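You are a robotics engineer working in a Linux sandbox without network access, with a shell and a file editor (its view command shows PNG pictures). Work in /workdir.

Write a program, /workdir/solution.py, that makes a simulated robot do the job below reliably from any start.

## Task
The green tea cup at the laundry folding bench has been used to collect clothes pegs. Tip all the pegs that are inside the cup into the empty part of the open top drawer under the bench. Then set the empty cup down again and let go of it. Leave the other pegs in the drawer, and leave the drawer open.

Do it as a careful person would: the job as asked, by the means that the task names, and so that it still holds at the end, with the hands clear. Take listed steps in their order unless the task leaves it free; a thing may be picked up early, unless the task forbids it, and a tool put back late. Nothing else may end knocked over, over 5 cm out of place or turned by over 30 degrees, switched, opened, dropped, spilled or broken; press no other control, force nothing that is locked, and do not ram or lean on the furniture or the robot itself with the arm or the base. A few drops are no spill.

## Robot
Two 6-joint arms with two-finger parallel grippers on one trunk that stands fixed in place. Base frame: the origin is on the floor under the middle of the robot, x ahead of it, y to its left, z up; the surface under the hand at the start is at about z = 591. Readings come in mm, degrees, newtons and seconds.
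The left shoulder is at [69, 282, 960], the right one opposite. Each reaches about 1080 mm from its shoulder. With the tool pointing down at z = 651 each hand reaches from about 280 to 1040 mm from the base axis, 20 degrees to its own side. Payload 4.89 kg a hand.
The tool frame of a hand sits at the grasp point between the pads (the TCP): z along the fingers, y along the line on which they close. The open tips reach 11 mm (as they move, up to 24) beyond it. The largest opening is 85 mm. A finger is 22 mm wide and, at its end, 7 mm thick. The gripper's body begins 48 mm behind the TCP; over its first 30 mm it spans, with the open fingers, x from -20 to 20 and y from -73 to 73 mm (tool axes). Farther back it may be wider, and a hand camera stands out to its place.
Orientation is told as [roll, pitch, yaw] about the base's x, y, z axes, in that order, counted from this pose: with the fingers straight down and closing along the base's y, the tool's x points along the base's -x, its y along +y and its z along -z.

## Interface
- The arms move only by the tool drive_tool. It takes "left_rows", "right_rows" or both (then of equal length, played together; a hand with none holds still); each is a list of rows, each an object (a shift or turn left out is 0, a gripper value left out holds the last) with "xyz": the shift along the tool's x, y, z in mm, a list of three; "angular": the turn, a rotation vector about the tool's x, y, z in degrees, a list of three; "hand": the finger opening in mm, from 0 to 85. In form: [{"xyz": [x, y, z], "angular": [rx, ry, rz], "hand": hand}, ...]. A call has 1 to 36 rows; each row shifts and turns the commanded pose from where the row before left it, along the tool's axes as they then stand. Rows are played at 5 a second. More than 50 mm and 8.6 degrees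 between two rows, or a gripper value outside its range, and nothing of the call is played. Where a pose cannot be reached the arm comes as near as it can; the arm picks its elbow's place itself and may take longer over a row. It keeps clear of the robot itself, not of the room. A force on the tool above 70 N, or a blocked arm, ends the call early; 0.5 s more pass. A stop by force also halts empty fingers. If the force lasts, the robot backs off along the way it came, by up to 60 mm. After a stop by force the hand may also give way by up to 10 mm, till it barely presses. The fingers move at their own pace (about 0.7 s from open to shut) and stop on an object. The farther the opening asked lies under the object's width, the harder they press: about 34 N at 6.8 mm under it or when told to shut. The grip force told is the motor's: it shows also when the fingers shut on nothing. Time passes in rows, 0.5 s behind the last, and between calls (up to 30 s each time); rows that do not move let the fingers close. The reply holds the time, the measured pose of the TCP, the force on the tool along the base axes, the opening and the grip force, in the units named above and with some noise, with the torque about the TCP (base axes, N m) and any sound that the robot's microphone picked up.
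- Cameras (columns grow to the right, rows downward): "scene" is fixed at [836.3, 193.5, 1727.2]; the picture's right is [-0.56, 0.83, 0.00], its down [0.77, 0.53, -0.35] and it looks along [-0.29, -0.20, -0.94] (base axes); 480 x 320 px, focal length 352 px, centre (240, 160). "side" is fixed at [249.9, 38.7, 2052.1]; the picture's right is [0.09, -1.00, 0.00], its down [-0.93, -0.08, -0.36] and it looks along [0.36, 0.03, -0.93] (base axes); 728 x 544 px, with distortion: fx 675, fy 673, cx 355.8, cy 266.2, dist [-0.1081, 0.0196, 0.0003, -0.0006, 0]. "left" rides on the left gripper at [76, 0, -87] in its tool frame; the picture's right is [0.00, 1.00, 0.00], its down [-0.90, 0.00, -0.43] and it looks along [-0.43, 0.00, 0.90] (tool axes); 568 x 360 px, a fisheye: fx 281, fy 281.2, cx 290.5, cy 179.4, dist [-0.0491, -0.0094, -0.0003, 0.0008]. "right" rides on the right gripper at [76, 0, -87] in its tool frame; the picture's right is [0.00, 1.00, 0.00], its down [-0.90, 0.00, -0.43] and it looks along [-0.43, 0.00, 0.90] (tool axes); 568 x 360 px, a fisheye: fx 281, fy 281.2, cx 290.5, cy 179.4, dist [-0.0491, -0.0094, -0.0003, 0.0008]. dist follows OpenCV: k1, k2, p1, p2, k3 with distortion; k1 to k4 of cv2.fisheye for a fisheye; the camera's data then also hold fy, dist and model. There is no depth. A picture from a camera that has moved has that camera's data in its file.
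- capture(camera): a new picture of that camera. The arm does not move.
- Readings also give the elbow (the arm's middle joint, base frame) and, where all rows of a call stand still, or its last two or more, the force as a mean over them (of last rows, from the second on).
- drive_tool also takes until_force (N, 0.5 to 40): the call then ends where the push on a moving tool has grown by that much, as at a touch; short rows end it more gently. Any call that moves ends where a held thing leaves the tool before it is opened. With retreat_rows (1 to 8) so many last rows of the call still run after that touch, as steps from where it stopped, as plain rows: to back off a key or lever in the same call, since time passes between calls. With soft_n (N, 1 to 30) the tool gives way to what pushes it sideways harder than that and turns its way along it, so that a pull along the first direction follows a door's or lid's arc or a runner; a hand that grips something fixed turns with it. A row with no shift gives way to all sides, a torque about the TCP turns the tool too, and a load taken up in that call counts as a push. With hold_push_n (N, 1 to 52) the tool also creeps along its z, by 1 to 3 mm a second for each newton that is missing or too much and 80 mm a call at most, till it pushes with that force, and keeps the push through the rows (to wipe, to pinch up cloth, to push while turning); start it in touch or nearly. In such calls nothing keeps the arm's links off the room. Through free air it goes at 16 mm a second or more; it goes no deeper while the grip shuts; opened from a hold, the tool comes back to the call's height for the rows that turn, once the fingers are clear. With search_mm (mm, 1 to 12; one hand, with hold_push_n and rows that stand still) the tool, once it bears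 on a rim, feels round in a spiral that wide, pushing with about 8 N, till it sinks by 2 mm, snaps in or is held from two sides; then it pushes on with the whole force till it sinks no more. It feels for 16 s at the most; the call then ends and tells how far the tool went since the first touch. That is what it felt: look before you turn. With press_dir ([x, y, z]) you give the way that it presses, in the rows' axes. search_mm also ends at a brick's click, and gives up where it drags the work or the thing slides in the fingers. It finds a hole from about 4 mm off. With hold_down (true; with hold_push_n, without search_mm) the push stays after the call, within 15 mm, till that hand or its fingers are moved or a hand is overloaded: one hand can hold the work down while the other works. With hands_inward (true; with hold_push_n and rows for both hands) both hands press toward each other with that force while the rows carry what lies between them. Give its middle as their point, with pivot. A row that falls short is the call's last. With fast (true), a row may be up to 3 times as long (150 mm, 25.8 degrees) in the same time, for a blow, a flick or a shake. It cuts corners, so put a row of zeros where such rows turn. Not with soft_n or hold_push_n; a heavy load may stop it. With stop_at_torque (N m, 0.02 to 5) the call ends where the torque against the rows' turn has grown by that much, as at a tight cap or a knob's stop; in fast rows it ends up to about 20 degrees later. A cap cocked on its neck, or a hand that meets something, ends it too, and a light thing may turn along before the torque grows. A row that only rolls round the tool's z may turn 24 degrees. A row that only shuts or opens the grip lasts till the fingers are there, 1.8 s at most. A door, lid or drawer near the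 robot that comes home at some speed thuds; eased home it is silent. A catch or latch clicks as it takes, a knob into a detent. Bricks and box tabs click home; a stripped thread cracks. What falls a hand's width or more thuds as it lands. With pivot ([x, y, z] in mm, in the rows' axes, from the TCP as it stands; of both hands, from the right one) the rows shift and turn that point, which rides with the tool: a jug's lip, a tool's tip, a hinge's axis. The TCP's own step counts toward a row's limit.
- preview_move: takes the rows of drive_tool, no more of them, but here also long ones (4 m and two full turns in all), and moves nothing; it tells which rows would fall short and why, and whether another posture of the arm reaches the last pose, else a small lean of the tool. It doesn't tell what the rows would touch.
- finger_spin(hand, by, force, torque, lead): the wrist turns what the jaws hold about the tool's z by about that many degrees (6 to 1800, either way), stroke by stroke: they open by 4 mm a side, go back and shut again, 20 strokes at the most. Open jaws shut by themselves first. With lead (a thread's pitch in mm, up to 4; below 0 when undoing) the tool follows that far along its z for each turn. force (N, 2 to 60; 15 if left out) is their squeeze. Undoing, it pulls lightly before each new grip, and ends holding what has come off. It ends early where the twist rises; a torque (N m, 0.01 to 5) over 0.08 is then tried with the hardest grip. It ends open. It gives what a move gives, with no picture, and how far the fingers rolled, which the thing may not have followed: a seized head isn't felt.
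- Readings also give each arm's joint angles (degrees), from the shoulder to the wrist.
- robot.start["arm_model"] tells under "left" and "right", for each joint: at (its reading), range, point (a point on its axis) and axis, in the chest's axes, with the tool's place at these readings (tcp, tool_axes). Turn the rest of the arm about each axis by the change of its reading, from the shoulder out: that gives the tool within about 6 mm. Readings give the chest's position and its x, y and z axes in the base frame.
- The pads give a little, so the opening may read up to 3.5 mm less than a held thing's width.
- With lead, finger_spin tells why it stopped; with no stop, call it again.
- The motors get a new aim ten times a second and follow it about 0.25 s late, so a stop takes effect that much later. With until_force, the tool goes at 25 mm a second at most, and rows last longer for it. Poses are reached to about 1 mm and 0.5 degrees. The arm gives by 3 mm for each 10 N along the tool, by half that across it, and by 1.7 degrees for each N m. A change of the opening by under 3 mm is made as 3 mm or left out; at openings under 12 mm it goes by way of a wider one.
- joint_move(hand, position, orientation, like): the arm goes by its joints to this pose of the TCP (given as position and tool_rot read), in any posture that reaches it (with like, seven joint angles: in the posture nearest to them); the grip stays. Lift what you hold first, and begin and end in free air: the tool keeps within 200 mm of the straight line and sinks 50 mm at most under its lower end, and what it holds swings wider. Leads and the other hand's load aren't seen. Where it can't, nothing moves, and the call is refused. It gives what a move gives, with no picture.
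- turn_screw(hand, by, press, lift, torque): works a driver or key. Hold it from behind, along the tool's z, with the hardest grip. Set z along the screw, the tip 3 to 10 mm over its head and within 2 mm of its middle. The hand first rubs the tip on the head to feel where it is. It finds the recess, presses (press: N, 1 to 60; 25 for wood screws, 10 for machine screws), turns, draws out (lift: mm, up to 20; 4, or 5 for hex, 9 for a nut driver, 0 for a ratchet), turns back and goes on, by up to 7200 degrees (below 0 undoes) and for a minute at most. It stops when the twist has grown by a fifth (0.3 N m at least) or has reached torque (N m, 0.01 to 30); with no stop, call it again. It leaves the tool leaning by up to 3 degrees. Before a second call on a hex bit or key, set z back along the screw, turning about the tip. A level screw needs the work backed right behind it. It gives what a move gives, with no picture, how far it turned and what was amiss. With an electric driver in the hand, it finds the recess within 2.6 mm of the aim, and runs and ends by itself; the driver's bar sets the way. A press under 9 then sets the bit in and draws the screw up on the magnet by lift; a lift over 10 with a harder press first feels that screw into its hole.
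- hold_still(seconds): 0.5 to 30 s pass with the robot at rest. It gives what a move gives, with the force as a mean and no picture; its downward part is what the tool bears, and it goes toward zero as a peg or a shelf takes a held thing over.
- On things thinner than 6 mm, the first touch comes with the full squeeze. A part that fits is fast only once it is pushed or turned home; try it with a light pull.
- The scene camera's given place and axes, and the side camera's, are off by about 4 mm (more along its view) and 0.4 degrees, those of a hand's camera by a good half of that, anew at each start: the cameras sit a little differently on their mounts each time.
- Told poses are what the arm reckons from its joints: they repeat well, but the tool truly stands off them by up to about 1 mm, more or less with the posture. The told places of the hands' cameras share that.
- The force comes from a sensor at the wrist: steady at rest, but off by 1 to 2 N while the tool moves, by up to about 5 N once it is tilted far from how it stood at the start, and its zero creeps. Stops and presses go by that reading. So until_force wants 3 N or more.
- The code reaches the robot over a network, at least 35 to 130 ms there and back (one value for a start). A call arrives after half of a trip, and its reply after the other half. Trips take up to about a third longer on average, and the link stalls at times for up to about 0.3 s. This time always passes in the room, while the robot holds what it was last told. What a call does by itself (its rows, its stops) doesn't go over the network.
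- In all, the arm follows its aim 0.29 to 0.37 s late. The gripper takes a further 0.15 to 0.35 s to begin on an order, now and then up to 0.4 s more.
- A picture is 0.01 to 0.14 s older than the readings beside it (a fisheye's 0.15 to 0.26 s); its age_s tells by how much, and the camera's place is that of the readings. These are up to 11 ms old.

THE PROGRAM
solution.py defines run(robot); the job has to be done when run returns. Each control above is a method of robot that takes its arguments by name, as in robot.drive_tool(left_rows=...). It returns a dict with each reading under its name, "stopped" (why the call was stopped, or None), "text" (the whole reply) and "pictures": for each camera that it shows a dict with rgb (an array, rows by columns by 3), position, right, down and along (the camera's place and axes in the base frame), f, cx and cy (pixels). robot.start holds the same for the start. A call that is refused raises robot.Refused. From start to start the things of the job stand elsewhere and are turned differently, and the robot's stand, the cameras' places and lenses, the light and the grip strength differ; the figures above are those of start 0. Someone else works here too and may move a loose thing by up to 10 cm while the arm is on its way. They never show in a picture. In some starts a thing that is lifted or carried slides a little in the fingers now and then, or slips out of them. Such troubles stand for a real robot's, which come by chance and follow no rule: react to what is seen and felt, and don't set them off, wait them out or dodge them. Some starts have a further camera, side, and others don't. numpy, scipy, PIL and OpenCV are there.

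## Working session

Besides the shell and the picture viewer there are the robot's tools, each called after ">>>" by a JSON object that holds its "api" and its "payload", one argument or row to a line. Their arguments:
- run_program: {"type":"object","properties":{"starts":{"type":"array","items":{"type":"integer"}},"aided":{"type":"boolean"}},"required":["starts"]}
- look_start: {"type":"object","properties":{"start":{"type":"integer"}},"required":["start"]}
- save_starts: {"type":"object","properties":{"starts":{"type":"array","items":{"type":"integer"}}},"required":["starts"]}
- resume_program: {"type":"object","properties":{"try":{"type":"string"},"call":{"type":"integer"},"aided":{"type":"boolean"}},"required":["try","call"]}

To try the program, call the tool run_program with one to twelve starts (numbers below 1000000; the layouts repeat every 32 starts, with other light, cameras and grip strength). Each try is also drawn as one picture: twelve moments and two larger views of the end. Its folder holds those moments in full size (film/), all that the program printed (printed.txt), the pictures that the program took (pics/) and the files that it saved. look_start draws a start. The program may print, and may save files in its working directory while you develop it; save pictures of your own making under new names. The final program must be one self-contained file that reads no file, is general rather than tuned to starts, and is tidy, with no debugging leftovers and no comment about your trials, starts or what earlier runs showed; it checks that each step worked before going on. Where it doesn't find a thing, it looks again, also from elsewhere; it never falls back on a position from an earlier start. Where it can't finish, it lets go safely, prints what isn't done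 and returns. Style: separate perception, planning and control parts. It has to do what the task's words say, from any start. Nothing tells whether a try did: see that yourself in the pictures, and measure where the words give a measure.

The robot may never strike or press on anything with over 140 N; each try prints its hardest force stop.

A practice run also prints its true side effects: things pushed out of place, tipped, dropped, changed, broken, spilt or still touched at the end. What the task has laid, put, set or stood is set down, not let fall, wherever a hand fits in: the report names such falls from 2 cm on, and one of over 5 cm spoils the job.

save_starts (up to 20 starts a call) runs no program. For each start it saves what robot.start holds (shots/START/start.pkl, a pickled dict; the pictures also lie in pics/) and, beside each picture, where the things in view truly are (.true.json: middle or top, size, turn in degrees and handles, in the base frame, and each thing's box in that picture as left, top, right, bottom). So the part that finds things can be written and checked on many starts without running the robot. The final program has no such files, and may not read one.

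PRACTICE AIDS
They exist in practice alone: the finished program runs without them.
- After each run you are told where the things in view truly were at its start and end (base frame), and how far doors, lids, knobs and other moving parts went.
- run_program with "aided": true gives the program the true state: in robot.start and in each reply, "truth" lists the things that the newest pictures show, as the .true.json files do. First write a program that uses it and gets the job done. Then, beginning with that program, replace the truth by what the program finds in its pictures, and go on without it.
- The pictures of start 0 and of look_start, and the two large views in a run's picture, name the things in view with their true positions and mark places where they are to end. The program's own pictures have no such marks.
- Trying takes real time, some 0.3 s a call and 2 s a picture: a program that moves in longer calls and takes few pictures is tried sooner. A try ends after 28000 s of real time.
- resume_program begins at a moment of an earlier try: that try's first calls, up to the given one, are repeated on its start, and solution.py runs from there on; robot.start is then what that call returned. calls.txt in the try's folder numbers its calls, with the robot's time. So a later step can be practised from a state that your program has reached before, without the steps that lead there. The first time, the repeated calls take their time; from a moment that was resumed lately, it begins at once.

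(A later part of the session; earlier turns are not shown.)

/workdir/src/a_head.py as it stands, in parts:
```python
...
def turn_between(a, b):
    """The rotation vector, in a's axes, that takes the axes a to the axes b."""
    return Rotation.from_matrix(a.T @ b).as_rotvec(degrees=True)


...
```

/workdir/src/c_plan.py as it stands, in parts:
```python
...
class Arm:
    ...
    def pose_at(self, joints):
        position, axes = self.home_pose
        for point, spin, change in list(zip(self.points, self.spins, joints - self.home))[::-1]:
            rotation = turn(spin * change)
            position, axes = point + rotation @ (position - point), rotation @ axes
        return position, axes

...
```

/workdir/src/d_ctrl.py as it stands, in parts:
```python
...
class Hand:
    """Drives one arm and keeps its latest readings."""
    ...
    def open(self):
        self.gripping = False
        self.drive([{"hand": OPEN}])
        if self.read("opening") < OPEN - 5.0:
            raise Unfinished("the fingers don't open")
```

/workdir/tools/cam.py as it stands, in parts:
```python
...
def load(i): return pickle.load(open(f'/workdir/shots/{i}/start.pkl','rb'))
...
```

>>> {"api": "run_program", "payload": {
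  "starts": [1,2,3,4,5,6],
  "aided": true
}}

```text
start 1: the program ran to its end; ended at 67 s after 26 calls; force stops 0; side effects: none; picture: runs/004_start1/film.png
truly, at the start (base frame, mm): tea cup middle [990.0, -69.0, 911.0], turned 61.0 degrees; laundry chest top drawer middle [535.0, -45.0, 644.0], slid to 300.0 (shut 0.0, open 420.0); clothes peg middle [987.0, -70.0, 908.0], turned 113.0 degrees; clothes peg middle [989.0, -75.0, 908.0], turned 113.0 degrees; hand towel middle [729.0, 233.0, 853.0], its own corners [[705.0, 490.0, 854.0], [483.0, 287.0, 853.0], [751.0, -14.0, 854.0], [974.0, 190.0, 854.0]], 100% lying open
truly, at the end (base frame, mm): tea cup middle [996.0, -72.0, 911.0], turned 77.0 degrees; laundry chest top drawer middle [535.0, -45.0, 644.0], slid to 300.0 (shut 0.0, open 420.0); clothes peg middle [613.0, -113.0, 596.0], turned 107.0 degrees; clothes peg middle [615.0, -119.0, 596.0], turned 110.0 degrees; hand towel middle [729.0, 233.0, 853.0], its own corners [[705.0, 490.0, 854.0], [483.0, 287.0, 853.0], [751.0, -14.0, 854.0], [974.0, 190.0, 854.0]], 100% lying open
truly, parts that move: laundry chest top drawer slides from 0 (shut) to 420 (open) mm: 300 at the start, 300 to 300 on the way, 300 at the end; clothes peg jaw turns from 0 (shut) to 17 (open) degrees: 5.6 at the start, 5.6 to 5.6 on the way, 5.6 at the end; clothes peg jaw turns from 0 (shut) to 17 (open) degrees: 5.6 at the start, 5.6 to 5.6 on the way, 5.6 at the end; clothes peg jaw turns from 0 (shut) to 17 (open) degrees: 5.7 at the start, 5.7 to 5.7 on the way, 5.7 at the end; iron heat dial turns from 0 (shut) to 270 (open) degrees: 0 at the start, 0 to 0 on the way, 0 at the end; clothes peg jaw turns from 0 (shut) to 17 (open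) degrees: 5.7 at the start, 5.7 to 5.7 on the way, 5.7 at the end; clothes peg jaw turns from 0 (shut) to 17 (open) degrees: 5.6 at the start, 5.6 to 5.6 on the way, 5.6 at the end; clothes peg jaw turns from 0 (shut) to 17 (open) degrees: 5.7 at the start, 5.7 to 5.7 on the way, 5.7 at the end
16.9 17 right [902.3, -16.9, 1002.4] F [-0.4, -0.2, -0.4] open 85.1 0.1  
  [4] capture right [('tea cup', [990.0, -69.0, 911.0], 0)]
search Cup(foot=array([989.7, -67.7, 865. ]), axis=array([0., 0., 1.]))
look Cup(foot=array([986.3, -66.5, 872.5]), axis=array([-0., -0.,  1.])) [0.7] 10.017746011004062
  [5] drive_tool t=20.9 6 right [932.0, -34.9, 960.2] F [-0.6, 0.5, -0.4] open 85.1 0.1  
  [6] capture right [('tea cup', [990.0, -69.0, 911.0], 0)]
near Cup(foot=array([985.8, -66.3, 873.6]), axis=array([-0., -0.,  1.])) [0.7 0.7]
  [7] drive_tool t=23.3 8 right [982.0, -64.1, 924.1] F [-0.3, 0.3, -0.5] open 85.1 0.0  
  [8] capture right [('tea cup', [990.0, -69.0, 911.0], 0)]
at (Cup(foot=array([986.3, -66.1, 874.1]), axis=array([ 0., -0.,  1.])), array([1.]))
  [9] drive_tool t=25.3 1 right [981.9, -64.1, 924.4] F [-0.3, 0.5, -0.6] open 65.9 32.9  
  [10] drive_tool t=27.2 6 right [982.8, -64.8, 959.4] F [-0.2, 0.5, -2.4] open 65.6 32.1  
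  [11] capture right [('tea cup', [990.0, -69.0, 946.0], 1)]
  [12] drive_tool t=32.4 22 right [532.8, -95.3, 981.1] F [0.5, 0.2, -1.4] open 65.6 32.1  
  [13] capture right [('tea cup', [527.0, -91.0, 967.0], 61)]
  [14] drive_tool t=36.1 15 right [540.7, -101.9, 673.2] F [0.7, 0.6, -0.2] open 65.6 32.7  
  [15] drive_tool t=43.0 31 right [571.5, -122.3, 741.7] F [3.8, 2.9, 2.3] open 65.3 30.2  
  [16] capture right [('tea cup', [558.0, -113.0, 742.0], 129)]
  [17] drive_tool t=49.2 27 right [532.0, -96.0, 981.5] F [0.2, 0.0, -1.7] open 64.0 27.1  
  [18] capture right [('tea cup', [527.0, -92.0, 964.0], 60)]
  [19] drive_tool t=54.4 22 right [982.0, -62.1, 961.3] F [-0.5, 0.6, -1.9] open 62.7 30.3  
  [20] capture right [('tea cup', [995.0, -70.0, 948.0], 1)]
  [21] drive_tool t=58.0 20 right [982.2, -64.1, 924.4] F [-0.3, 0.5, 0.1] open 62.7 30.6 stopped in row 15 (right hand): the force on the tool changed by as much as was asked; the commanded pose now lies on the row's line, as far along as the tool got 
touch True [0.  0.  0.2]
  [22] drive_tool t=59.4 1 right [982.2, -64.1, 924.4] F [-0.4, 0.6, 0.0] open 85.1 0.0  
  [23] drive_tool t=62.5 12 right [898.3, -14.8, 1009.8] F [0.0, 0.0, -0.6] open 85.1 0.0  
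  [24] capture right [('tea cup', [996.0, -72.0, 911.0], 0)]
released (Cup(foot=array([995.4, -64.8, 870.7]), axis=array([-0. , -0.1,  1. ])), array([0.7]))
  [25] drive_tool t=66.4 16 right [643.2, -175.5, 1050.8] F [-0.2, 0.4, 0.1] open 85.1 0.0  
  [26] capture right [('tea cup', [996.0, -72.0, 911.0], 0)]

start 2: the program ran to its end; ended at 21 s after 5 calls; force stops 0; side effects: none; picture: runs/004_start2/film.png
truly, at the start (base frame, mm): tea cup middle [957.0, -75.0, 911.0], turned -157.0 degrees; laundry chest top drawer middle [570.0, -10.0, 644.0], slid to 300.0 (shut 0.0, open 420.0); clothes peg middle [961.0, -65.0, 909.0], turned -138.0 degrees; clothes peg middle [965.0, -61.0, 907.0], turned -138.0 degrees; hand towel middle [764.0, 268.0, 853.0], its own corners [[740.0, 526.0, 854.0], [518.0, 322.0, 853.0], [787.0, 22.0, 854.0], [1009.0, 225.0, 854.0]], 100% lying open
truly, at the end (base frame, mm): tea cup middle [957.0, -75.0, 911.0], turned -157.0 degrees; laundry chest top drawer middle [570.0, -10.0, 644.0], slid to 300.0 (shut 0.0, open 420.0); clothes peg middle [961.0, -65.0, 909.0], turned -138.0 degrees; clothes peg middle [965.0, -61.0, 907.0], turned -138.0 degrees; clothes peg jaw middle [955.0, -71.0, 911.0], turned to 5.6 degrees (shut 0.0, open 17.0); clothes peg jaw middle [959.0, -67.0, 910.0], turned to 5.7 degrees (shut 0.0, open 17.0); handkerchief middle [1157.0, -156.0, 873.0], its own corners [[1348.0, -148.0, 873.0], [1158.0, 29.0, 874.0], [976.0, -161.0, 873.0], [1167.0, -338.0, 874.0]], 100% lying open; ironing pad middle [1160.0, -156.0, 861.0], turned 135.0 degrees; hand towel middle [764.0, 268.0, 853.0], its own corners [[740.0, 526.0, 854.0], [518.0, 322.0, 853.0], [787.0, 22.0, 854.0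], [1009.0, 225.0, 854.0]], 100% lying open
truly, parts that move: laundry chest top drawer slides from 0 (shut) to 420 (open) mm: 300 at the start, 300 to 300 on the way, 300 at the end; clothes peg jaw turns from 0 (shut) to 17 (open) degrees: 5.6 at the start, 5.6 to 5.6 on the way, 5.6 at the end; clothes peg jaw turns from 0 (shut) to 17 (open) degrees: 5.7 at the start, 5.7 to 5.7 on the way, 5.7 at the end
start Drawer(x=np.float64(453.5707808221918), y=np.float64(-125.76620707321828), yaw=np.float64(45.10960848013278), gap=np.float64(268.9944060322652)) [0.5 0.6 0.3 0.6] Cup(foot=array([961. , -75.7, 865. ]), axis=array([0., 0., 1.]))
  [1] drive_tool t=10.0 34 right [675.0, -137.4, 1049.7] F [-0.3, 0.4, 0.4] open 85.1 0.2  
  [2] capture right [('tea cup', [957.0, -75.0, 911.0], 0)]
lookout Drawer(x=np.float64(451.54870702495464), y=np.float64(-125.89342667137855), yaw=np.float64(45.066230922885886), gap=np.float64(270.9965150005337)) [0.5 0.6 0.3 0.7 0.6] (np.float64(-272.0), np.float64(4.0))
  [3] drive_tool t=17.1 19 right [879.8, -9.5, 996.3] F [0.5, -0.4, 0.0] open 85.1 0.1  
  [4] capture right [('tea cup', [957.0, -75.0, 911.0], 0)]
search Cup(foot=array([960.8, -77.8, 865. ]), axis=array([0., 0., 1.]))
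look Cup(foot=array([960.1, -76. , 870.3]), axis=array([0., 0., 1.])) [0.8] 5.386793528186906
  [5] drive_tool t=20.8 6 right [894.2, -20.3, 976.9] F [-0.1, 0.2, 0.0] open 85.1 0.0  
Not done: the arm fell short of a pose

start 3: the program ran to its end; ended at 65 s after 24 calls; force stops 0; side effects: none; picture: runs/004_start3/film.png
truly, at the start (base frame, mm): tea cup middle [906.0, -40.0, 911.0], turned 177.0 degrees; laundry chest top drawer middle [535.0, 25.0, 644.0], slid to 300.0 (shut 0.0, open 420.0); clothes peg middle [916.0, -34.0, 908.0], turned -171.0 degrees; clothes peg middle [920.0, -33.0, 907.0], turned -171.0 degrees; hand towel middle [729.0, 303.0, 853.0], its own corners [[705.0, 561.0, 854.0], [483.0, 358.0, 853.0], [751.0, 57.0, 854.0], [974.0, 261.0, 854.0]], 100% lying open; clothes peg jaw middle [907.0, -35.0, 911.0], turned to 5.7 degrees (shut 0.0, open 17.0); clothes peg jaw middle [912.0, -34.0, 910.0], turned to 5.8 degrees (shut 0.0, open 17.0)
truly, at the end (base frame, mm): tea cup middle [911.0, -43.0, 911.0], turned 173.0 degrees; laundry chest top drawer middle [535.0, 25.0, 644.0], slid to 300.0 (shut 0.0, open 420.0); clothes peg middle [565.0, -51.0, 596.0], turned -128.0 degrees; clothes peg middle [568.0, -47.0, 596.0], turned -125.0 degrees; handkerchief middle [1122.0, -120.0, 873.0], its own corners [[1313.0, -112.0, 873.0], [1122.0, 64.0, 874.0], [941.0, -126.0, 873.0], [1132.0, -303.0, 874.0]], 100% lying open; ironing pad middle [1124.0, -120.0, 861.0], turned 135.0 degrees; hand towel middle [729.0, 303.0, 853.0], its own corners [[705.0, 561.0, 854.0], [483.0, 358.0, 853.0], [751.0, 57.0, 854.0], [974.0, 261.0, 854.0]], 100% lying open
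truly, parts that move: laundry chest top drawer slides from 0 (shut) to 420 (open) mm: 300 at the start, 300 to 300 on the way, 300 at the end; clothes peg jaw turns from 0 (shut) to 17 (open) degrees: 5.7 at the start, 5.7 to 5.7 on the way, 5.7 at the end; clothes peg jaw turns from 0 (shut) to 17 (open) degrees: 5.8 at the start, 5.8 to 5.8 on the way, 5.8 at the end; clothes peg jaw turns from 0 (shut) to 17 (open) degrees: 5.7 at the start, 5.7 to 5.7 on the way, 5.7 at the end; clothes peg jaw turns from 0 (shut) to 17 (open) degrees: 5.8 at the start, 5.8 to 5.8 on the way, 5.8 at the end; clothes peg jaw turns from 0 (shut) to 17 (open) degrees: 5.7 at the start, 5.7 to 5.7 on the way, 5.7 at the end; clothes peg jaw turns from 0 (shut) to 17 (open) degrees: 5.8 at the start, 5.8 to 5.8 on the way, 5.8 at the end; clothes peg jaw turns from 0 (shut) to 17 (open) degrees: 5.7 at the start, 5.7 to 5.7 on the way, 5.7 at the end
 cup', [906.0, -40.0, 911.0], 0)]
lookout Drawer(x=np.float64(418.46004830881486), y=np.float64(-89.73048587425401), yaw=np.float64(44.6596012159016), gap=np.float64(268.505800312642)) [0.2 0.4 0.5 0.5 0.6] (np.float64(-272.0), np.float64(2.0))
  [4] drive_tool t=18.4 18 right [801.7, 11.1, 1001.8] F [-0.5, -0.5, -0.3] open 85.0 0.0  
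  [5] capture right [('tea cup', [906.0, -40.0, 911.0], 0)]
search Cup(foot=array([914.6, -43.4, 865. ]), axis=array([0., 0., 1.]))
look Cup(foot=array([910.1, -41.6, 871.9]), axis=array([ 0., -0.,  1.])) [0.7] 20.033511289256634
  [6] drive_tool t=23.5 12 right [864.1, 1.8, 959.8] F [-1.0, -0.9, -0.3] open 85.0 0.0  
  [7] capture right [('tea cup', [906.0, -40.0, 911.0], 0)]
near Cup(foot=array([908.7, -41.3, 873.7]), axis=array([ 0., -0.,  1.])) [0.8 0.8]
  [8] drive_tool t=26.0 8 right [905.9, -38.2, 924.0] F [-0.3, -0.7, -0.5] open 85.0 0.0  
  [9] capture right [('tea cup', [906.0, -40.0, 911.0], 0)]
at (Cup(foot=array([908.6, -41.6, 873.7]), axis=array([ 0., -0.,  1.])), array([0.8]))
  [10] drive_tool t=28.2 1 right [905.8, -38.1, 924.2] F [-0.4, -0.2, -0.6] open 64.4 42.1  
  [11] drive_tool t=30.1 6 right [906.0, -38.2, 958.6] F [0.2, -0.9, -2.4] open 64.4 42.5  
  [12] capture right [('tea cup', [907.0, -40.0, 946.0], 1)]
  [13] drive_tool t=35.2 21 right [535.5, -27.3, 980.8] F [0.3, -0.6, -1.2] open 63.7 38.8  
  [14] capture right [('tea cup', [526.0, -21.0, 972.0], 62)]
  [15] drive_tool t=39.0 15 right [542.6, -32.5, 673.1] F [-0.9, 0.1, -0.6] open 63.7 37.9  
  [16] drive_tool t=45.9 31 right [573.8, -55.2, 741.8] F [-5.1, 1.5, -0.5] open 63.7 38.2  
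  [17] capture right [('tea cup', [564.0, -48.0, 749.0], 130)]
  [18] drive_tool t=52.2 27 right [534.2, -27.5, 981.6] F [0.0, -0.4, -1.9] open 63.3 36.4  
  [19] capture right [('tea cup', [527.0, -23.0, 971.0], 59)]
  [20] drive_tool t=57.2 21 right [906.1, -38.0, 959.9] F [0.0, -1.4, -2.0] open 63.3 36.5  
  [21] capture right [('tea cup', [910.0, -41.0, 948.0], 3)]
  [22] drive_tool t=60.7 19 right [906.0, -38.2, 924.7] F [0.0, -0.6, -0.9] open 63.3 36.7 stopped in row 14 (right hand): the force on the tool changed by as much as was asked; the commanded pose now lies on the row's line, as far along as the tool got 
touch True [0.4 0.1 0.3]
  [23] drive_tool t=62.2 1 right [906.0, -38.2, 924.8] F [-0.3, -0.7, -0.3] open 85.0 0.1  
  [24] drive_tool t=64.6 12 right [852.7, 13.2, 979.8] F [-0.3, -1.0, -0.8] open 85.0 0.0  
Not done: the arm fell short of a pose

start 4: the program ran to its end; ended at 69 s after 27 calls; force stops 0; side effects: none; picture: runs/004_start4/film.png
truly, at the start (base frame, mm): tea cup middle [990.0, -55.0, 911.0], turned -4.0 degrees; laundry chest top drawer middle [535.0, -45.0, 644.0], slid to 300.0 (shut 0.0, open 420.0); hand towel middle [729.0, 233.0, 853.0], its own corners [[705.0, 490.0, 854.0], [483.0, 287.0, 853.0], [751.0, -14.0, 854.0], [974.0, 190.0, 854.0]], 100% lying open
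truly, at the end (base frame, mm): tea cup middle [990.0, -55.0, 911.0], turned -4.0 degrees; laundry chest top drawer middle [535.0, -45.0, 644.0], slid to 300.0 (shut 0.0, open 420.0); clothes peg middle [670.0, -141.0, 596.0], turned -91.0 degrees; clothes peg middle [670.0, -136.0, 596.0], turned -95.0 degrees; hand towel middle [729.0, 233.0, 853.0], its own corners [[705.0, 490.0, 854.0], [483.0, 287.0, 853.0], [751.0, -14.0, 854.0], [974.0, 190.0, 854.0]], 100% lying open
truly, parts that move: laundry chest top drawer slides from 0 (shut) to 420 (open) mm: 300 at the start, 300 to 300 on the way, 300 at the end; clothes peg jaw turns from 0 (shut) to 17 (open) degrees: 5.7 at the start, 5.7 to 5.7 on the way, 5.7 at the end; clothes peg jaw turns from 0 (shut) to 17 (open) degrees: 5.7 at the start, 5.7 to 5.7 on the way, 5.7 at the end; clothes peg jaw turns from 0 (shut) to 17 (open) degrees: 5.6 at the start, 5.6 to 5.6 on the way, 5.6 at the end; iron heat dial turns from 0 (shut) to 270 (open) degrees: 0 at the start, 0 to 0 on the way, 0 at the end; clothes peg jaw turns from 0 (shut) to 17 (open) degrees: 5.7 at the start, 5.7 to 5.7 on the way, 5.7 at the end; clothes peg jaw turns from 0 (shut) to 17 (open) degrees: 5.7 at the start, 5.7 to 5.7 on the way, 5.7 at the end; clothes peg jaw turns from 0 (shut) to 17 (open) degrees: 5.6 at the start, 5.6 to 5.6 on the way, 5.6 at the end
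ol t=17.9 16 right [890.3, -4.8, 1001.7] F [0.0, 1.2, 0.6] open 85.1 0.0  
  [5] capture right [('tea cup', [990.0, -55.0, 911.0], 0)]
search Cup(foot=array([994.5, -58. , 865. ]), axis=array([0., 0., 1.]))
look Cup(foot=array([988.2, -54.3, 874.3]), axis=array([ 0., -0.,  1.])) [0.7] 13.726693781950683
  [6] drive_tool t=22.1 6 right [930.5, -26.4, 962.5] F [0.0, 1.5, 0.4] open 85.1 0.1  
  [7] capture right [('tea cup', [990.0, -55.0, 911.0], 0)]
near Cup(foot=array([988.9, -55. , 873.8]), axis=array([ 0., -0.,  1.])) [0.8 0.8]
  [8] drive_tool t=24.6 8 right [985.8, -52.8, 923.7] F [0.3, 1.2, -0.1] open 85.1 0.1  
  [9] capture right [('tea cup', [990.0, -55.0, 911.0], 0)]
at (Cup(foot=array([990.1, -56. , 872.9]), axis=array([ 0., -0.,  1.])), array([0.9]))
  [10] drive_tool t=26.8 1 right [985.6, -53.1, 923.8] F [0.1, 1.5, 0.2] open 66.1 22.3  
  [11] drive_tool t=28.8 6 right [985.7, -53.4, 959.6] F [0.2, 1.7, -1.9] open 66.1 21.8  
  [12] capture right [('tea cup', [990.0, -56.0, 947.0], 0)]
  [13] drive_tool t=34.1 22 right [530.7, -94.1, 981.8] F [0.8, 0.0, -1.3] open 66.1 22.0  
  [14] capture right [('tea cup', [524.0, -89.0, 972.0], 62)]
  [15] drive_tool t=38.0 15 right [539.4, -100.9, 672.1] F [-0.3, -1.0, -1.6] open 66.1 22.0  
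  [16] drive_tool t=45.0 31 right [570.1, -122.9, 741.9] F [-0.6, -3.1, -1.8] open 66.1 21.9  
  [17] capture right [('tea cup', [560.0, -116.0, 747.0], 130)]
  [18] drive_tool t=51.2 27 right [531.5, -95.8, 982.9] F [0.5, -0.3, -1.8] open 66.1 21.4  
  [19] capture right [('tea cup', [524.0, -91.0, 972.0], 62)]
  [20] drive_tool t=56.5 22 right [985.3, -54.5, 959.3] F [-0.1, 1.6, -1.2] open 66.1 22.3  
  [21] capture right [('tea cup', [990.0, -57.0, 947.0], 0)]
  [22] drive_tool t=60.4 19 right [985.8, -52.9, 923.5] F [0.8, 1.7, 1.6] open 66.1 21.9 stopped in row 15 (right hand): the force on the tool changed by as much as was asked; the commanded pose now lies on the row's line, as far along as the tool got 
touch True [ 0.7  0.3 -1. ]
  [23] drive_tool t=61.7 1 right [985.8, -53.0, 923.5] F [0.2, 1.8, 0.4] open 85.1 0.1  
  [24] drive_tool t=64.9 12 right [897.8, -10.4, 1010.2] F [0.2, 1.2, -0.2] open 85.1 0.0  
  [25] capture right [('tea cup', [990.0, -55.0, 911.0], 0)]
released (Cup(foot=array([989.4, -58.4, 862.1]), axis=array([0.2, 0. , 1. ])), array([0.7]))
  [26] drive_tool t=69.2 17 right [637.0, -170.6, 1050.1] F [0.5, 0.0, 0.3] open 85.1 0.1  
  [27] capture right [('tea cup', [990.0, -55.0, 911.0], 0)]

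start 5: the program ran to its end; ended at 61 s after 23 calls; force stops 0; side effects: none; picture: runs/004_start5/film.png
truly, at the start (base frame, mm): tea cup middle [921.0, -58.0, 911.0], turned -167.0 degrees; laundry chest top drawer middle [535.0, 25.0, 644.0], slid to 300.0 (shut 0.0, open 420.0); clothes peg middle [921.0, -48.0, 908.0], turned -125.0 degrees; clothes peg middle [924.0, -44.0, 908.0], turned -125.0 degrees; hand towel middle [729.0, 303.0, 853.0], its own corners [[705.0, 561.0, 854.0], [483.0, 358.0, 853.0], [751.0, 57.0, 854.0], [974.0, 261.0, 854.0]], 100% lying open
truly, at the end (base frame, mm): tea cup middle [920.0, -59.0, 911.0], turned -165.0 degrees; laundry chest top drawer middle [535.0, 25.0, 644.0], slid to 300.0 (shut 0.0, open 420.0); clothes peg middle [611.0, -77.0, 596.0], turned -127.0 degrees; clothes peg middle [614.0, -73.0, 596.0], turned -129.0 degrees; handkerchief middle [1122.0, -120.0, 873.0], its own corners [[1313.0, -112.0, 873.0], [1122.0, 64.0, 874.0], [941.0, -126.0, 873.0], [1132.0, -303.0, 874.0]], 100% lying open; ironing pad middle [1124.0, -120.0, 861.0], turned 135.0 degrees; hand towel middle [729.0, 303.0, 853.0], its own corners [[705.0, 561.0, 854.0], [483.0, 358.0, 853.0], [751.0, 57.0, 854.0], [974.0, 261.0, 854.0]], 100% lying open
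truly, parts that move: laundry chest top drawer slides from 0 (shut) to 420 (open) mm: 300 at the start, 300 to 300 on the way, 300 at the end; clothes peg jaw turns from 0 (shut) to 17 (open) degrees: 5.6 at the start, 5.6 to 5.6 on the way, 5.6 at the end; clothes peg jaw turns from 0 (shut) to 17 (open) degrees: 5.7 at the start, 5.7 to 5.7 on the way, 5.7 at the end; clothes peg jaw turns from 0 (shut) to 17 (open) degrees: 5.6 at the start, 5.6 to 5.6 on the way, 5.6 at the end; clothes peg jaw turns from 0 (shut) to 17 (open) degrees: 5.7 at the start, 5.7 to 5.7 on the way, 5.7 at the end; clothes peg jaw turns from 0 (shut) to 17 (open) degrees: 5.7 at the start, 5.7 to 5.7 on the way, 5.7 at the end; clothes peg jaw turns from 0 (shut) to 17 (open) degrees: 5.6 at the start, 5.6 to 5.6 on the way, 5.6 at the end; clothes peg jaw turns from 0 (shut) to 17 (open) degrees: 5.7 at the start, 5.7 to 5.7 on the way, 5.7 at the end
up', [921.0, -58.0, 911.0], 0)]
lookout Drawer(x=np.float64(416.84687929124505), y=np.float64(-94.83106339041879), yaw=np.float64(45.57644812686792), gap=np.float64(275.8500555371382)) [0.8 0.5 0.6 0.6 0.3] (np.float64(-272.0), np.float64(4.0))
  [3] drive_tool t=17.0 18 right [849.5, 23.5, 1000.9] F [-1.2, -2.2, -1.4] open 85.2 0.0  
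  [4] capture right [('tea cup', [921.0, -58.0, 911.0], 0)]
search Cup(foot=array([923., -65., 865.]), axis=array([0., 0., 1.]))
look Cup(foot=array([920.7, -62.4, 872.4]), axis=array([-0., -0.,  1.])) [0.8] 16.825547968228527
  [5] drive_tool t=21.1 6 right [875.9, -16.4, 960.4] F [-1.3, -1.8, -1.1] open 85.2 0.1  
  [6] capture right [('tea cup', [921.0, -58.0, 911.0], 0)]
near Cup(foot=array([919.5, -60.3, 874.2]), axis=array([0., 0., 1.])) [0.7 0.8]
  [7] drive_tool t=23.6 8 right [916.8, -57.4, 924.9] F [-1.2, -1.4, -1.8] open 85.2 0.0  
  [8] capture right [('tea cup', [921.0, -58.0, 911.0], 0)]
at (Cup(foot=array([919.9, -60.1, 873.9]), axis=array([-0., -0.,  1.])), array([0.9]))
  [9] drive_tool t=25.9 1 right [916.5, -57.2, 925.3] F [-1.2, -1.5, -1.5] open 66.0 43.9  
  [10] drive_tool t=27.8 6 right [916.9, -57.8, 959.2] F [-1.1, -1.7, -3.3] open 66.8 44.6  
  [11] capture right [('tea cup', [920.0, -61.0, 932.0], 0)]
  [12] drive_tool t=32.8 21 right [534.7, -26.7, 982.9] F [0.4, 0.3, -1.1] open 66.8 44.4  
  [13] capture right [('tea cup', [516.0, -13.0, 968.0], 62)]
  [14] drive_tool t=36.6 15 right [542.8, -32.9, 672.3] F [-0.8, 0.0, 0.4] open 66.8 44.7  
  [15] drive_tool t=43.6 31 right [573.4, -53.9, 742.3] F [-2.8, -0.7, -1.6] open 66.8 45.0  
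  [16] capture right [('tea cup', [555.0, -41.0, 759.0], 130)]
  [17] drive_tool t=49.8 27 right [533.8, -27.8, 981.4] F [-0.3, -0.1, -0.6] open 66.8 44.4  
  [18] capture right [('tea cup', [515.0, -14.0, 966.0], 62)]
  [19] drive_tool t=54.8 21 right [917.1, -55.6, 959.6] F [-1.4, -1.9, -2.8] open 66.8 45.2  
  [20] capture right [('tea cup', [920.0, -58.0, 932.0], 0)]
  [21] drive_tool t=57.6 19 right [916.7, -56.4, 938.1] F [-0.2, -1.4, -0.1] open 66.8 44.9 stopped in row 10 (right hand): the force on the tool changed by as much as was asked; the commanded pose now lies on the row's line, as far along as the tool got 
touch True [ 0.1  0.8 13.3]
  [22] drive_tool t=58.9 1 right [916.6, -56.3, 937.7] F [-0.8, -1.8, -1.4] open 84.8 0.1  
  [23] drive_tool t=61.0 12 right [870.6, -9.6, 970.2] F [-1.2, -2.1, -2.1] open 84.8 0.1  
Not done: the arm fell short of a pose

start 6: the program ran to its end; ended at 22 s after 7 calls; force stops 0; side effects: none; picture: runs/004_start6/film.png
truly, at the start (base frame, mm): tea cup middle [704.0, -650.0, 911.0], turned -27.0 degrees; laundry chest top drawer middle [396.0, -310.0, 644.0], slid to 300.0 (shut 0.0, open 420.0); clothes peg middle [704.0, -658.0, 907.0], turned 7.0 degrees; clothes peg middle [700.0, -659.0, 907.0], turned 6.0 degrees; clothes peg jaw middle [709.0, -658.0, 908.0], turned to 5.7 degrees (shut 0.0, open 17.0)
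truly, at the end (base frame, mm): tea cup middle [704.0, -650.0, 911.0], turned -27.0 degrees; laundry chest top drawer middle [396.0, -310.0, 644.0], slid to 300.0 (shut 0.0, open 420.0); clothes peg middle [704.0, -658.0, 907.0], turned 7.0 degrees; clothes peg middle [700.0, -659.0, 907.0], turned 6.0 degrees; clothes peg jaw middle [713.0, -658.0, 907.0], turned to 5.6 degrees (shut 0.0, open 17.0); clothes peg jaw middle [709.0, -658.0, 908.0], turned to 5.7 degrees (shut 0.0, open 17.0); handkerchief middle [709.0, -828.0, 873.0], its own corners [[850.0, -958.0, 873.0], [839.0, -698.0, 874.0], [577.0, -704.0, 873.0], [587.0, -964.0, 874.0]], 100% lying open; ironing pad middle [710.0, -830.0, 861.0], turned 90.0 degrees; hand towel middle [730.0, -251.0, 853.0], its own corners [[895.0, -51.0, 854.0], [594.0, -38.0, 853.0], [572.0, -441.0, 854.0], [873.0, -454.0, 854.0]], 100% lying open; wiping cloth middle [1011.0, -349.0, 856.0], its own corners [[1062.0, -199.0, 853.0], [1058.0, -199.0, 860.0], [1056.0, -498.0, 859.0], [1060.0, -498.0, 853.0]], 53% lying open; iron heat dial middle [975.0, -965.0, 929.0], turned to 0.0 degrees (shut 0.0, open 270.0); iron middle [975.0, -950.0, 926.0], turned -90.0 degrees
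truly, parts that move: laundry chest top drawer slides from 0 (shut) to 420 (open) mm: 300 at the start, 300 to 300 on the way, 300 at the end; clothes peg jaw turns from 0 (shut) to 17 (open) degrees: 5.7 at the start, 5.7 to 5.7 on the way, 5.7 at the end; clothes peg jaw turns from 0 (shut) to 17 (open) degrees: 5.7 at the start, 5.7 to 5.7 on the way, 5.7 at the end; clothes peg jaw turns from 0 (shut) to 17 (open) degrees: 5.6 at the start, 5.6 to 5.6 on the way, 5.6 at the end; iron heat dial turns from 0 (shut) to 270 (open) degrees: 0 at the start, 0 to 0 on the way, 0 at the end
start Drawer(x=np.float64(231.96593939126754), y=np.float64(-310.25946781063243), yaw=np.float64(-0.002795257887628501), gap=np.float64(272.07740222499194)) [0.1 0.5 0.7 0.2] Cup(foot=array([ 704.6, -652.1,  865. ]), axis=array([0., 0., 1.]))
  [1] drive_tool t=8.7 27 right [381.7, -475.5, 1049.4] F [-0.1, -0.2, 0.1] open 85.1 0.0  
  [2] capture right [('tea cup', [704.0, -650.0, 911.0], 0)]
lookout Drawer(x=np.float64(231.89307279873103), y=np.float64(-309.746018746231), yaw=np.float64(-0.04864909857455391), gap=np.float64(271.58835859069177)) [0.1 0.6 0.7 0.2 0.4] (np.float64(-272.0), np.float64(6.0))
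  [3] drive_tool t=15.8 19 right [714.8, -552.1, 1003.4] F [-0.5, -0.7, -0.5] open 85.1 0.1  
  [4] capture right [('tea cup', [704.0, -650.0, 911.0], 0)]
search Cup(foot=array([ 704.1, -657.6,  865. ]), axis=array([0., 0., 1.]))
look Cup(foot=array([ 705.1, -653.5,  871.4]), axis=array([-0., -0.,  1.])) [0.7] 6.530528971770946
  [5] drive_tool t=20.2 8 right [711.6, -590.3, 958.8] F [-0.4, -0.4, 0.0] open 85.1 0.1  
  [6] capture right [('tea cup', [704.0, -650.0, 911.0], 0)]
near Cup(foot=array([ 704.7, -655. ,  870.5]), axis=array([-0., -0.,  1.])) [0.7 0.8]
  [7] drive_tool t=21.9 8 right [707.7, -618.8, 941.4] F [-0.2, -0.6, -0.1] open 85.1 0.1  
Not done: the arm fell short of a pose
```

```bash
cd /workdir && cat runs/004_start2/calls.txt; tail -3 runs/004_start6/calls.txt; cat > tools/inhand.py <<'EOF'
import sys,pickle,glob,numpy as np
from scipy.spatial.transform import Rotation
np.set_printoptions(precision=1,suppress=True,linewidth=200)
for d in sys.argv[1:]:
    print(d)
    for f in sorted(glob.glob(d+'/0*.pkl')):
        r=pickle.load(open(f,'rb')); t=r['readings']; sd=r['cam'] if r['cam'] in('left','right') else 'right'
        R=Rotation.from_euler('xyz',t[sd+'_tool_rot'],degrees=True).as_matrix()@np.diag([-1,1,-1]); p=np.array(t[sd+'_position'])
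        c=[x for x in r['reply'].get('truth',[]) if x['name']=='tea cup']
        if c: print(' ',f.split('/')[-1],t['time'],(np.array(c[0]['centre'])-p)@R,c[0]['tilt'],c[0]['yaw'],'dip',round(np.degrees(np.arctan2(-R[2,2],R[2,0]))),t[sd+'_opening'],t[sd+'_grip_force'],t[sd+'_joint angles'])
EOF
python3 tools/inhand.py runs/004_start{1,2,3,5,6}; python3 -c "
import pickle;s=pickle.load(open('shots/2/start.pkl','rb'));print(s['arm_model']['right']['range'])"
```

```text
1 10.0 s drive_tool
2 10.2 s capture
3 17.1 s drive_tool
4 17.3 s capture
5 20.8 s drive_tool
5 20.2 s drive_tool
6 20.3 s capture
7 21.9 s drive_tool
runs/004_start1
  002_right.pkl 10.4 [ 169.3 -322.1  138. ] 0 61.0 dip 90 85.1 0.0 [10.6, 18.2, 0.0, 82.3, 100.4, 90.1, -124.2]
  004_right.pkl 16.9 [-23.3   5.5 134.9] 0 61.0 dip 32 85.1 0.1 [27.7, 59.6, 0.0, 46.9, 148.7, 134.2, -142.1]
  006_right.pkl 20.9 [-5.9  0.5 83.1] 0 61.0 dip 32 85.1 0.1 [26.0, 65.8, 0.0, 40.8, 148.3, 134.6, -142.0]
  008_right.pkl 23.3 [-6.2  0.3 14.9] 0 61.0 dip 32 85.1 0.0 [22.8, 74.8, 0.0, 28.4, 147.6, 132.6, -145.1]
  011_right.pkl 27.2 [-6.9  0.1 14.2] 1 65.0 dip 32 65.6 32.1 [22.7, 72.8, 0.0, 27.0, 143.7, 132.3, -144.9]
  013_right.pkl 32.4 [-6.2 -0.2 14.6] 61 57.0 dip 94 65.6 32.1 [19.6, 13.7, 0.0, 98.2, 109.6, 86.9, -125.4]
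  016_right.pkl 43.0 [-5.2  0.2 15.5] 129 49.0 dip 162 65.3 30.2 [2.5, 61.2, 0.0, 69.7, 62.8, 54.2, -166.6]
  018_right.pkl 49.2 [-5.1 -0.4 17.9] 60 60.0 dip 94 64.0 27.1 [19.5, 13.5, 0.0, 98.4, 109.6, 86.7, -125.6]
  020_right.pkl 54.4 [-3.3  0.3 19.9] 1 77.0 dip 32 62.7 30.3 [23.0, 73.1, 0.0, 26.4, 143.7, 132.8, -145.3]
  024_right.pkl 62.5 [-24.3   0.5 148.3] 0 77.0 dip 32 85.1 0.0 [28.3, 59.8, 0.0, 45.2, 145.1, 136.3, -139.6]
  026_right.pkl 66.4 [ 178.1 -322.   138.9] 0 77.0 dip 90 85.1 0.0 [10.4, 18.3, 0.0, 82.1, 100.1, 89.8, -124.7]
runs/004_start2
  002_right.pkl 10.0 [ 156.3 -243.2  138.1] 0 -157.0 dip 90 85.1 0.2 [13.3, 24.4, 0.0, 73.7, 98.0, 90.2, -122.0]
  004_right.pkl 17.1 [-26.2   1.  129.8] 0 -157.0 dip 29 85.1 0.1 [30.7, 62.7, 0.0, 41.3, 135.3, 145.8, -126.0]
runs/004_start3
  003_right.pkl 11.6 [ 144.2 -237.6  138.7] 0 177.0 dip 90 85.0 0.1 [17.3, 21.7, 0.0, 77.5, 99.2, 90.0, -116.7]
  005_right.pkl 18.4 [-16.   -3.  146.5] 0 177.0 dip 32 85.0 0.0 [33.2, 49.6, 0.0, 65.8, 153.6, 137.9, -136.7]
  007_right.pkl 23.5 [-10.    0.8  76. ] 0 177.0 dip 32 85.0 0.0 [31.8, 64.0, 0.0, 40.0, 125.4, 145.4, -115.5]
  009_right.pkl 26.0 [-10.3   1.2   8. ] 0 177.0 dip 32 85.0 0.0 [28.1, 68.7, 0.0, 37.0, 131.9, 143.9, -121.3]
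  012_right.pkl 30.1 [-9.6  0.6  8.4] 1 178.0 dip 32 64.4 42.5 [28.0, 66.7, 0.0, 35.6, 128.1, 143.4, -121.1]
  014_right.pkl 35.2 [-10.8   0.4   9.5] 62 -155.0 dip 94 63.7 38.8 [25.6, 19.0, 0.0, 91.4, 108.7, 86.6, -119.0]
  017_right.pkl 45.9 [-10.6  -0.1   9.4] 130 -86.0 dip 162 63.7 38.2 [7.8, 63.2, 0.0, 65.4, 62.3, 49.3, -163.8]
  019_right.pkl 52.2 [-7.7  0.5 11.2] 59 -160.0 dip 94 63.3 36.4 [25.6, 18.8, 0.0, 91.4, 108.4, 86.4, -119.1]
  021_right.pkl 57.2 [-7.5 -0.5 10.5] 3 173.0 dip 32 63.3 36.5 [28.1, 66.7, 0.0, 35.7, 128.7, 143.8, -121.4]
runs/004_start5
  002_right.pkl 10.2 [ 167.3 -228.7  139.7] 0 -167.0 dip 90 85.2 0.0 [17.1, 22.3, 0.0, 76.7, 99.1, 90.0, -118.0]
  004_right.pkl 17.0 [-18.8   8.8 139.3] 0 -167.0 dip 32 85.2 0.0 [33.5, 62.4, 0.0, 36.4, 117.8, 145.8, -112.7]
  006_right.pkl 21.1 [-9.6 -3.5 78.1] 0 -167.0 dip 32 85.2 0.1 [30.5, 64.7, 0.0, 38.3, 123.7, 145.6, -114.5]
  008_right.pkl 23.6 [-10.   -2.6  10.2] 0 -167.0 dip 32 85.2 0.0 [26.8, 69.5, 0.0, 35.2, 130.2, 144.2, -120.4]
  011_right.pkl 27.8 [-20.7  -0.   18.2] 0 -165.0 dip 32 66.8 44.6 [26.7, 67.5, 0.0, 34.0, 127.0, 144.2, -120.5]
  013_right.pkl 32.8 [-22.   -0.7  16.6] 62 -139.0 dip 94 66.8 44.4 [25.6, 19.0, 0.0, 91.0, 108.0, 86.4, -120.0]
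  016_right.pkl 43.6 [-22.7  -0.2  16.3] 130 -105.0 dip 162 66.8 45.0 [8.1, 63.6, 0.0, 64.4, 61.4, 49.8, -164.4]
  018_right.pkl 49.8 [-22.2  -0.8  16.9] 62 -139.0 dip 94 66.8 44.4 [25.7, 18.9, 0.0, 91.3, 108.3, 86.6, -120.0]
  020_right.pkl 54.8 [-21.4  -0.4  17.8] 0 -165.0 dip 32 66.8 45.2 [26.8, 67.6, 0.0, 33.8, 127.1, 143.8, -120.7]
runs/004_start6
  002_right.pkl 8.7 [ 175.9 -322.2  137. ] 0 -27.0 dip 90 85.1 0.0 [-34.0, -26.6, 0.0, 123.7, 96.9, 90.1, -124.2]
  004_right.pkl 15.8 [-26.9   0.9 132.3] 0 -27.0 dip 32 85.1 0.1 [-5.2, 31.7, 0.0, 87.2, 117.7, 148.3, -88.3]
  006_right.pkl 20.2 [-8.4  1.3 76.4] 0 -27.0 dip 32 85.1 0.1 [-8.6, 34.8, 0.0, 90.9, 129.7, 147.7, -94.7]
[[-170.0, 170.0], [-95.0, 112.0], [0.0, 0.0], [2.0, 164.0], [-66.0, 273.0], [-170.0, 170.0], [-175.0, 175.0]]
```

View /workdir/runs/004_start6/film.png

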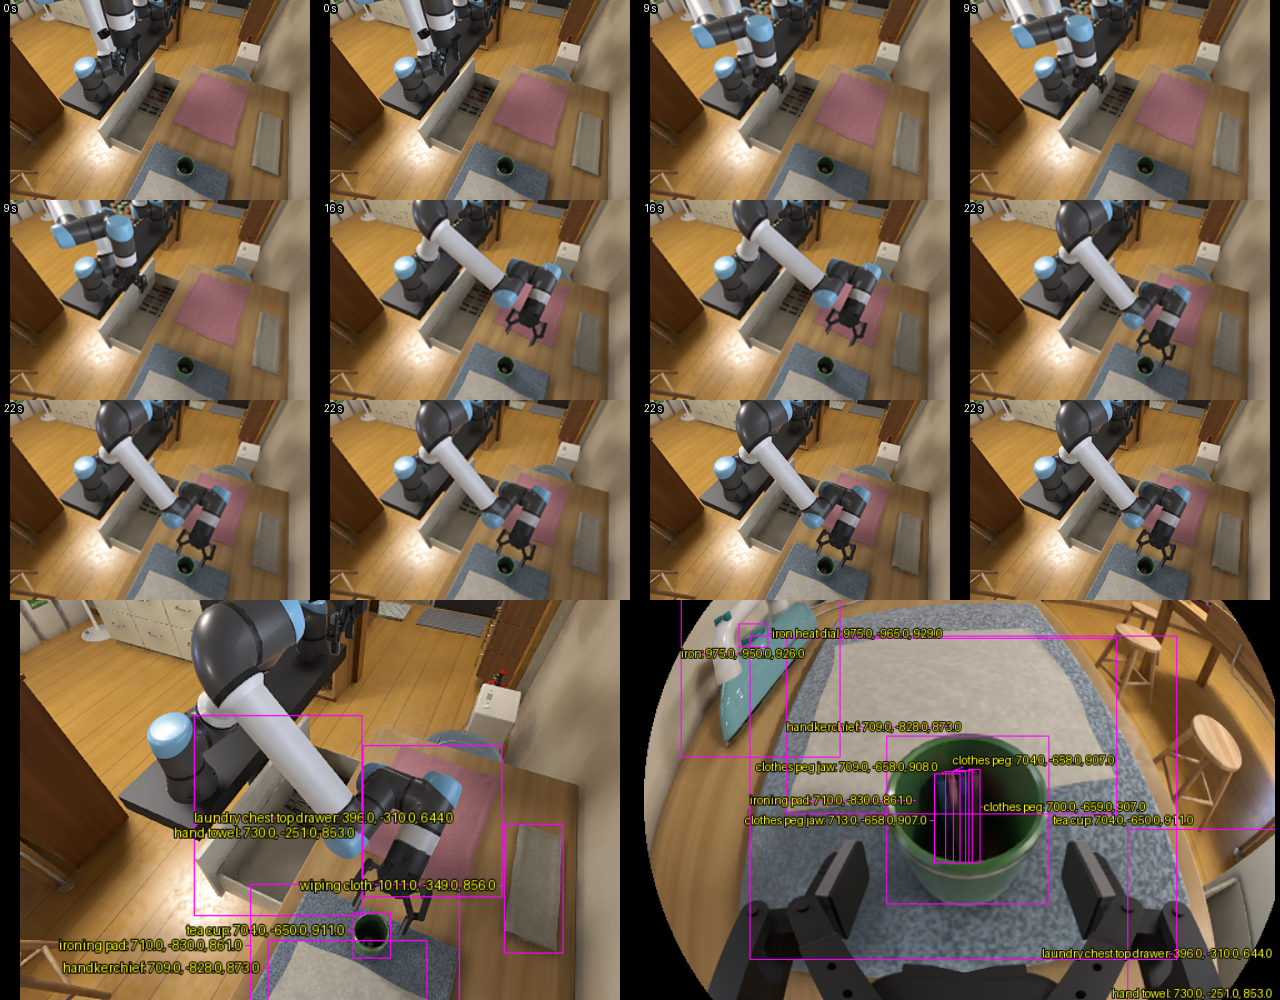

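```bash
cd /workdir && cat > exp/e2.py <<'EOF'
def run(robot):
    np.set_printoptions(precision=1, suppress=True, linewidth=200)
    h=Hand(robot,'right'); print(robot.start['text'])
    p,R=h.pose
    print(robot.preview_move(right_rows=[{'xyz':[0,0,5]}]*6))
    print(robot.preview_move(right_rows=[{'xyz':[0,0,50]}]))
    print(robot.preview_move(right_rows=[{'xyz':[0,0,-5]}]*6))
EOF
cat src/a_head.py src/b_perc.py src/c_plan.py src/d_ctrl.py exp/e2.py > solution.py
```

```text
(no output)
```

>>> {"api": "resume_program", "payload": {
  "try": "004_start6",
  "call": 7
}}

```text
start 6: the program ran to its end; ended at 22 s after 3 calls; force stops 0; side effects: none; picture: runs/005_start6/film.png
truly, at the start (base frame, mm): tea cup middle [704.0, -650.0, 911.0], turned -27.0 degrees; laundry chest top drawer middle [396.0, -310.0, 644.0], slid to 300.0 (shut 0.0, open 420.0); clothes peg middle [704.0, -658.0, 907.0], turned 7.0 degrees; clothes peg middle [700.0, -659.0, 907.0], turned 6.0 degrees; clothes peg jaw middle [709.0, -658.0, 908.0], turned to 5.7 degrees (shut 0.0, open 17.0)
truly, at the end (base frame, mm): tea cup middle [704.0, -650.0, 911.0], turned -27.0 degrees; laundry chest top drawer middle [396.0, -310.0, 644.0], slid to 300.0 (shut 0.0, open 420.0); clothes peg middle [704.0, -658.0, 907.0], turned 7.0 degrees; clothes peg middle [700.0, -659.0, 907.0], turned 6.0 degrees; clothes peg jaw middle [713.0, -658.0, 907.0], turned to 5.6 degrees (shut 0.0, open 17.0); clothes peg jaw middle [709.0, -658.0, 908.0], turned to 5.7 degrees (shut 0.0, open 17.0); handkerchief middle [709.0, -828.0, 873.0], its own corners [[850.0, -958.0, 873.0], [839.0, -698.0, 874.0], [577.0, -704.0, 873.0], [587.0, -964.0, 874.0]], 100%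 lying open; ironing pad middle [710.0, -830.0, 861.0], turned 90.0 degrees; hand towel middle [730.0, -251.0, 853.0], its own corners [[895.0, -51.0, 854.0], [594.0, -38.0, 853.0], [572.0, -441.0, 854.0], [873.0, -454.0, 854.0]], 100% lying open; wiping cloth middle [1011.0, -349.0, 856.0], its own corners [[1062.0, -199.0, 853.0], [1058.0, -199.0, 860.0], [1056.0, -498.0, 859.0], [1060.0, -498.0, 853.0]], 53% lying open; iron heat dial middle [975.0, -965.0, 929.0], turned to 0.0 degrees (shut 0.0, open 270.0); iron middle [975.0, -950.0, 926.0], turned -90.0 degrees
truly, parts that move: laundry chest top drawer slides from 0 (shut) to 420 (open) mm: 300 at the start, 300 to 300 on the way, 300 at the end; clothes peg jaw turns from 0 (shut) to 17 (open) degrees: 5.7 at the start, 5.7 to 5.7 on the way, 5.7 at the end; clothes peg jaw turns from 0 (shut) to 17 (open) degrees: 5.7 at the start, 5.7 to 5.7 on the way, 5.7 at the end; clothes peg jaw turns from 0 (shut) to 17 (open) degrees: 5.6 at the start, 5.6 to 5.6 on the way, 5.6 at the end; iron heat dial turns from 0 (shut) to 270 (open) degrees: 0 at the start, 0 to 0 on the way, 0 at the end
time: 21.9
left_position: [384.0, -58.5, 1148.1]
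left_tool_rot: [-0.1, 0.0, 0.1]
left_contact_force: [-0.2, 0.3, -0.3]
left_ft_torque: [-0.06, -0.03, 0.01]
left_opening: 85.1
left_grip_force: 0.1
left_joint angles: [42.5, 9.5, 0.0, 79.0, 88.5, 90.0, 42.5]
left_elbow: [106.9, 368.1, 1379.1]
right_position: [707.9, -618.9, 941.4]
right_tool_rot: [0.6, 58.1, 84.4]
right_contact_force: [-0.2, -0.6, -0.1]
right_ft_torque: [0.01, -0.05, 0.0]
right_opening: 85.1
right_grip_force: 0.1
right_joint angles: [-11.1, 36.4, 0.0, 92.4, 136.4, 147.8, -99.3]
right_elbow: [308.8, -462.0, 1301.9]
right hand out of reach, approached as far as the arm can: row 4 (row 4: the arm would meet the robot's body; short by 12.0 mm and 0.0 degrees)
right joints allow a turn about the tool's z of: [130.0, 0.0]
chest position: [-0.0, -0.3, 959.9]
chest axes: [[1.0, 0.0, 0.0], [0.0, 1.0, 0.0], [0.0, 0.0, 1.0]]
{'stopped': None, 'text': "right hand would fall short: row 1, 2, 3, 4, 5, 6 (row 1: the arm would meet the robot's body; short by 5.0 mm and 0.0 degrees; no clear posture reaches the last pose from here; it does with the tool turned by [-1.0, -8.0, 13.0] degrees about the base axes)", 'right hand would fall short': "row 1, 2, 3, 4, 5, 6 (row 1: the arm would meet the robot's body; short by 5.0 mm and 0.0 degrees; no clear posture reaches the last pose from here; it does with the tool turned by [-1.0, -8.0, 13.0] degrees about the base axes)", 'pictures': {}}
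{'stopped': None, 'text': "right hand would fall short: row 1 (row 1: the arm would meet the robot's body; short by 50.0 mm and 0.0 degrees; no clear posture reaches the last pose from here; it does with the tool turned by [-1.0, -8.0, 13.0] degrees about the base axes)", 'right hand would fall short': "row 1 (row 1: the arm would meet the robot's body; short by 50.0 mm and 0.0 degrees; no clear posture reaches the last pose from here; it does with the tool turned by [-1.0, -8.0, 13.0] degrees about the base axes)", 'pictures': {}}
{'stopped': None, 'text': 'every row is in reach', 'every row is in reach': '', 'pictures': {}}
```

```bash
cd /workdir && cat > exp/e3.py <<'EOF'
import re,time
def run(robot):
    np.set_printoptions(precision=1, suppress=True, linewidth=200)
    h=Hand(robot,'right'); arm=h.arm
    def prev(qs):
        p,R=h.pose; rows=[]
        for q in qs:
            P,Q=arm.pose_at(np.array(q,float)); rows.append({'xyz':((P-p)@R).tolist(),'angular':turn_between(R,Q).tolist()}); p,R=P,Q
        return robot.preview_move(right_rows=rows)['text']
    for q6 in (-170,-135,-90,-45,0,90):
        line=f'q6={q6}: '
        for q4 in (20,40,60,75,90,105,120,135,150,165,180,200):
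            q=np.array([-20,20,60,q4,108,q6.__float__()])
            qs=[h.joints+(q-h.joints)*s for s in np.linspace(0,1,13)[1:]]
            fs=list(np.arange(111,168,2.5))
            qs+=[[*q[:4],f,q6] for f in fs]
            try: t=prev(qs)
            except robot.Refused as e: t='REF'+str(e); print(t); continue
            m=re.search(r'row (\d+)',t)
            k=int(m.group(1)) if m else None
            line+=f'{q4}:'+('ok' if k is None else (f'early{k}' if k<=12 else f'{fs[k-13]:.0f}'))+('' if k is None or 'body' in t else '?')+'  '
        print(line)
    for q6 in (-170,-135,-90,0):
        line=f'low q6={q6}: '
        for q4 in (0,20,40,60,75,90,120,150):
            q=np.array([-20,20,60,q4,72,q6.__float__()])
            qs=[h.joints+(q-h.joints)*s for s in np.linspace(0,1,13)[1:]]
            fs=list(np.arange(69,12,-2.5))
            qs+=[[*q[:4],f,q6] for f in fs]
            try: t=prev(qs)
            except robot.Refused as e: t='REF'+str(e); print(t); continue
            m=re.search(r'row (\d+)',t)
            k=int(m.group(1)) if m else None
            line+=f'{q4}:'+('ok' if k is None else (f'early{k}' if k<=12 else f'{fs[k-13]:.0f}'))+('' if k is None or 'body' in t else '?')+'  '
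        print(line)
EOF
cat src/a_head.py src/b_perc.py src/c_plan.py src/d_ctrl.py exp/e3.py > solution.py
```

```text
(no output)
```

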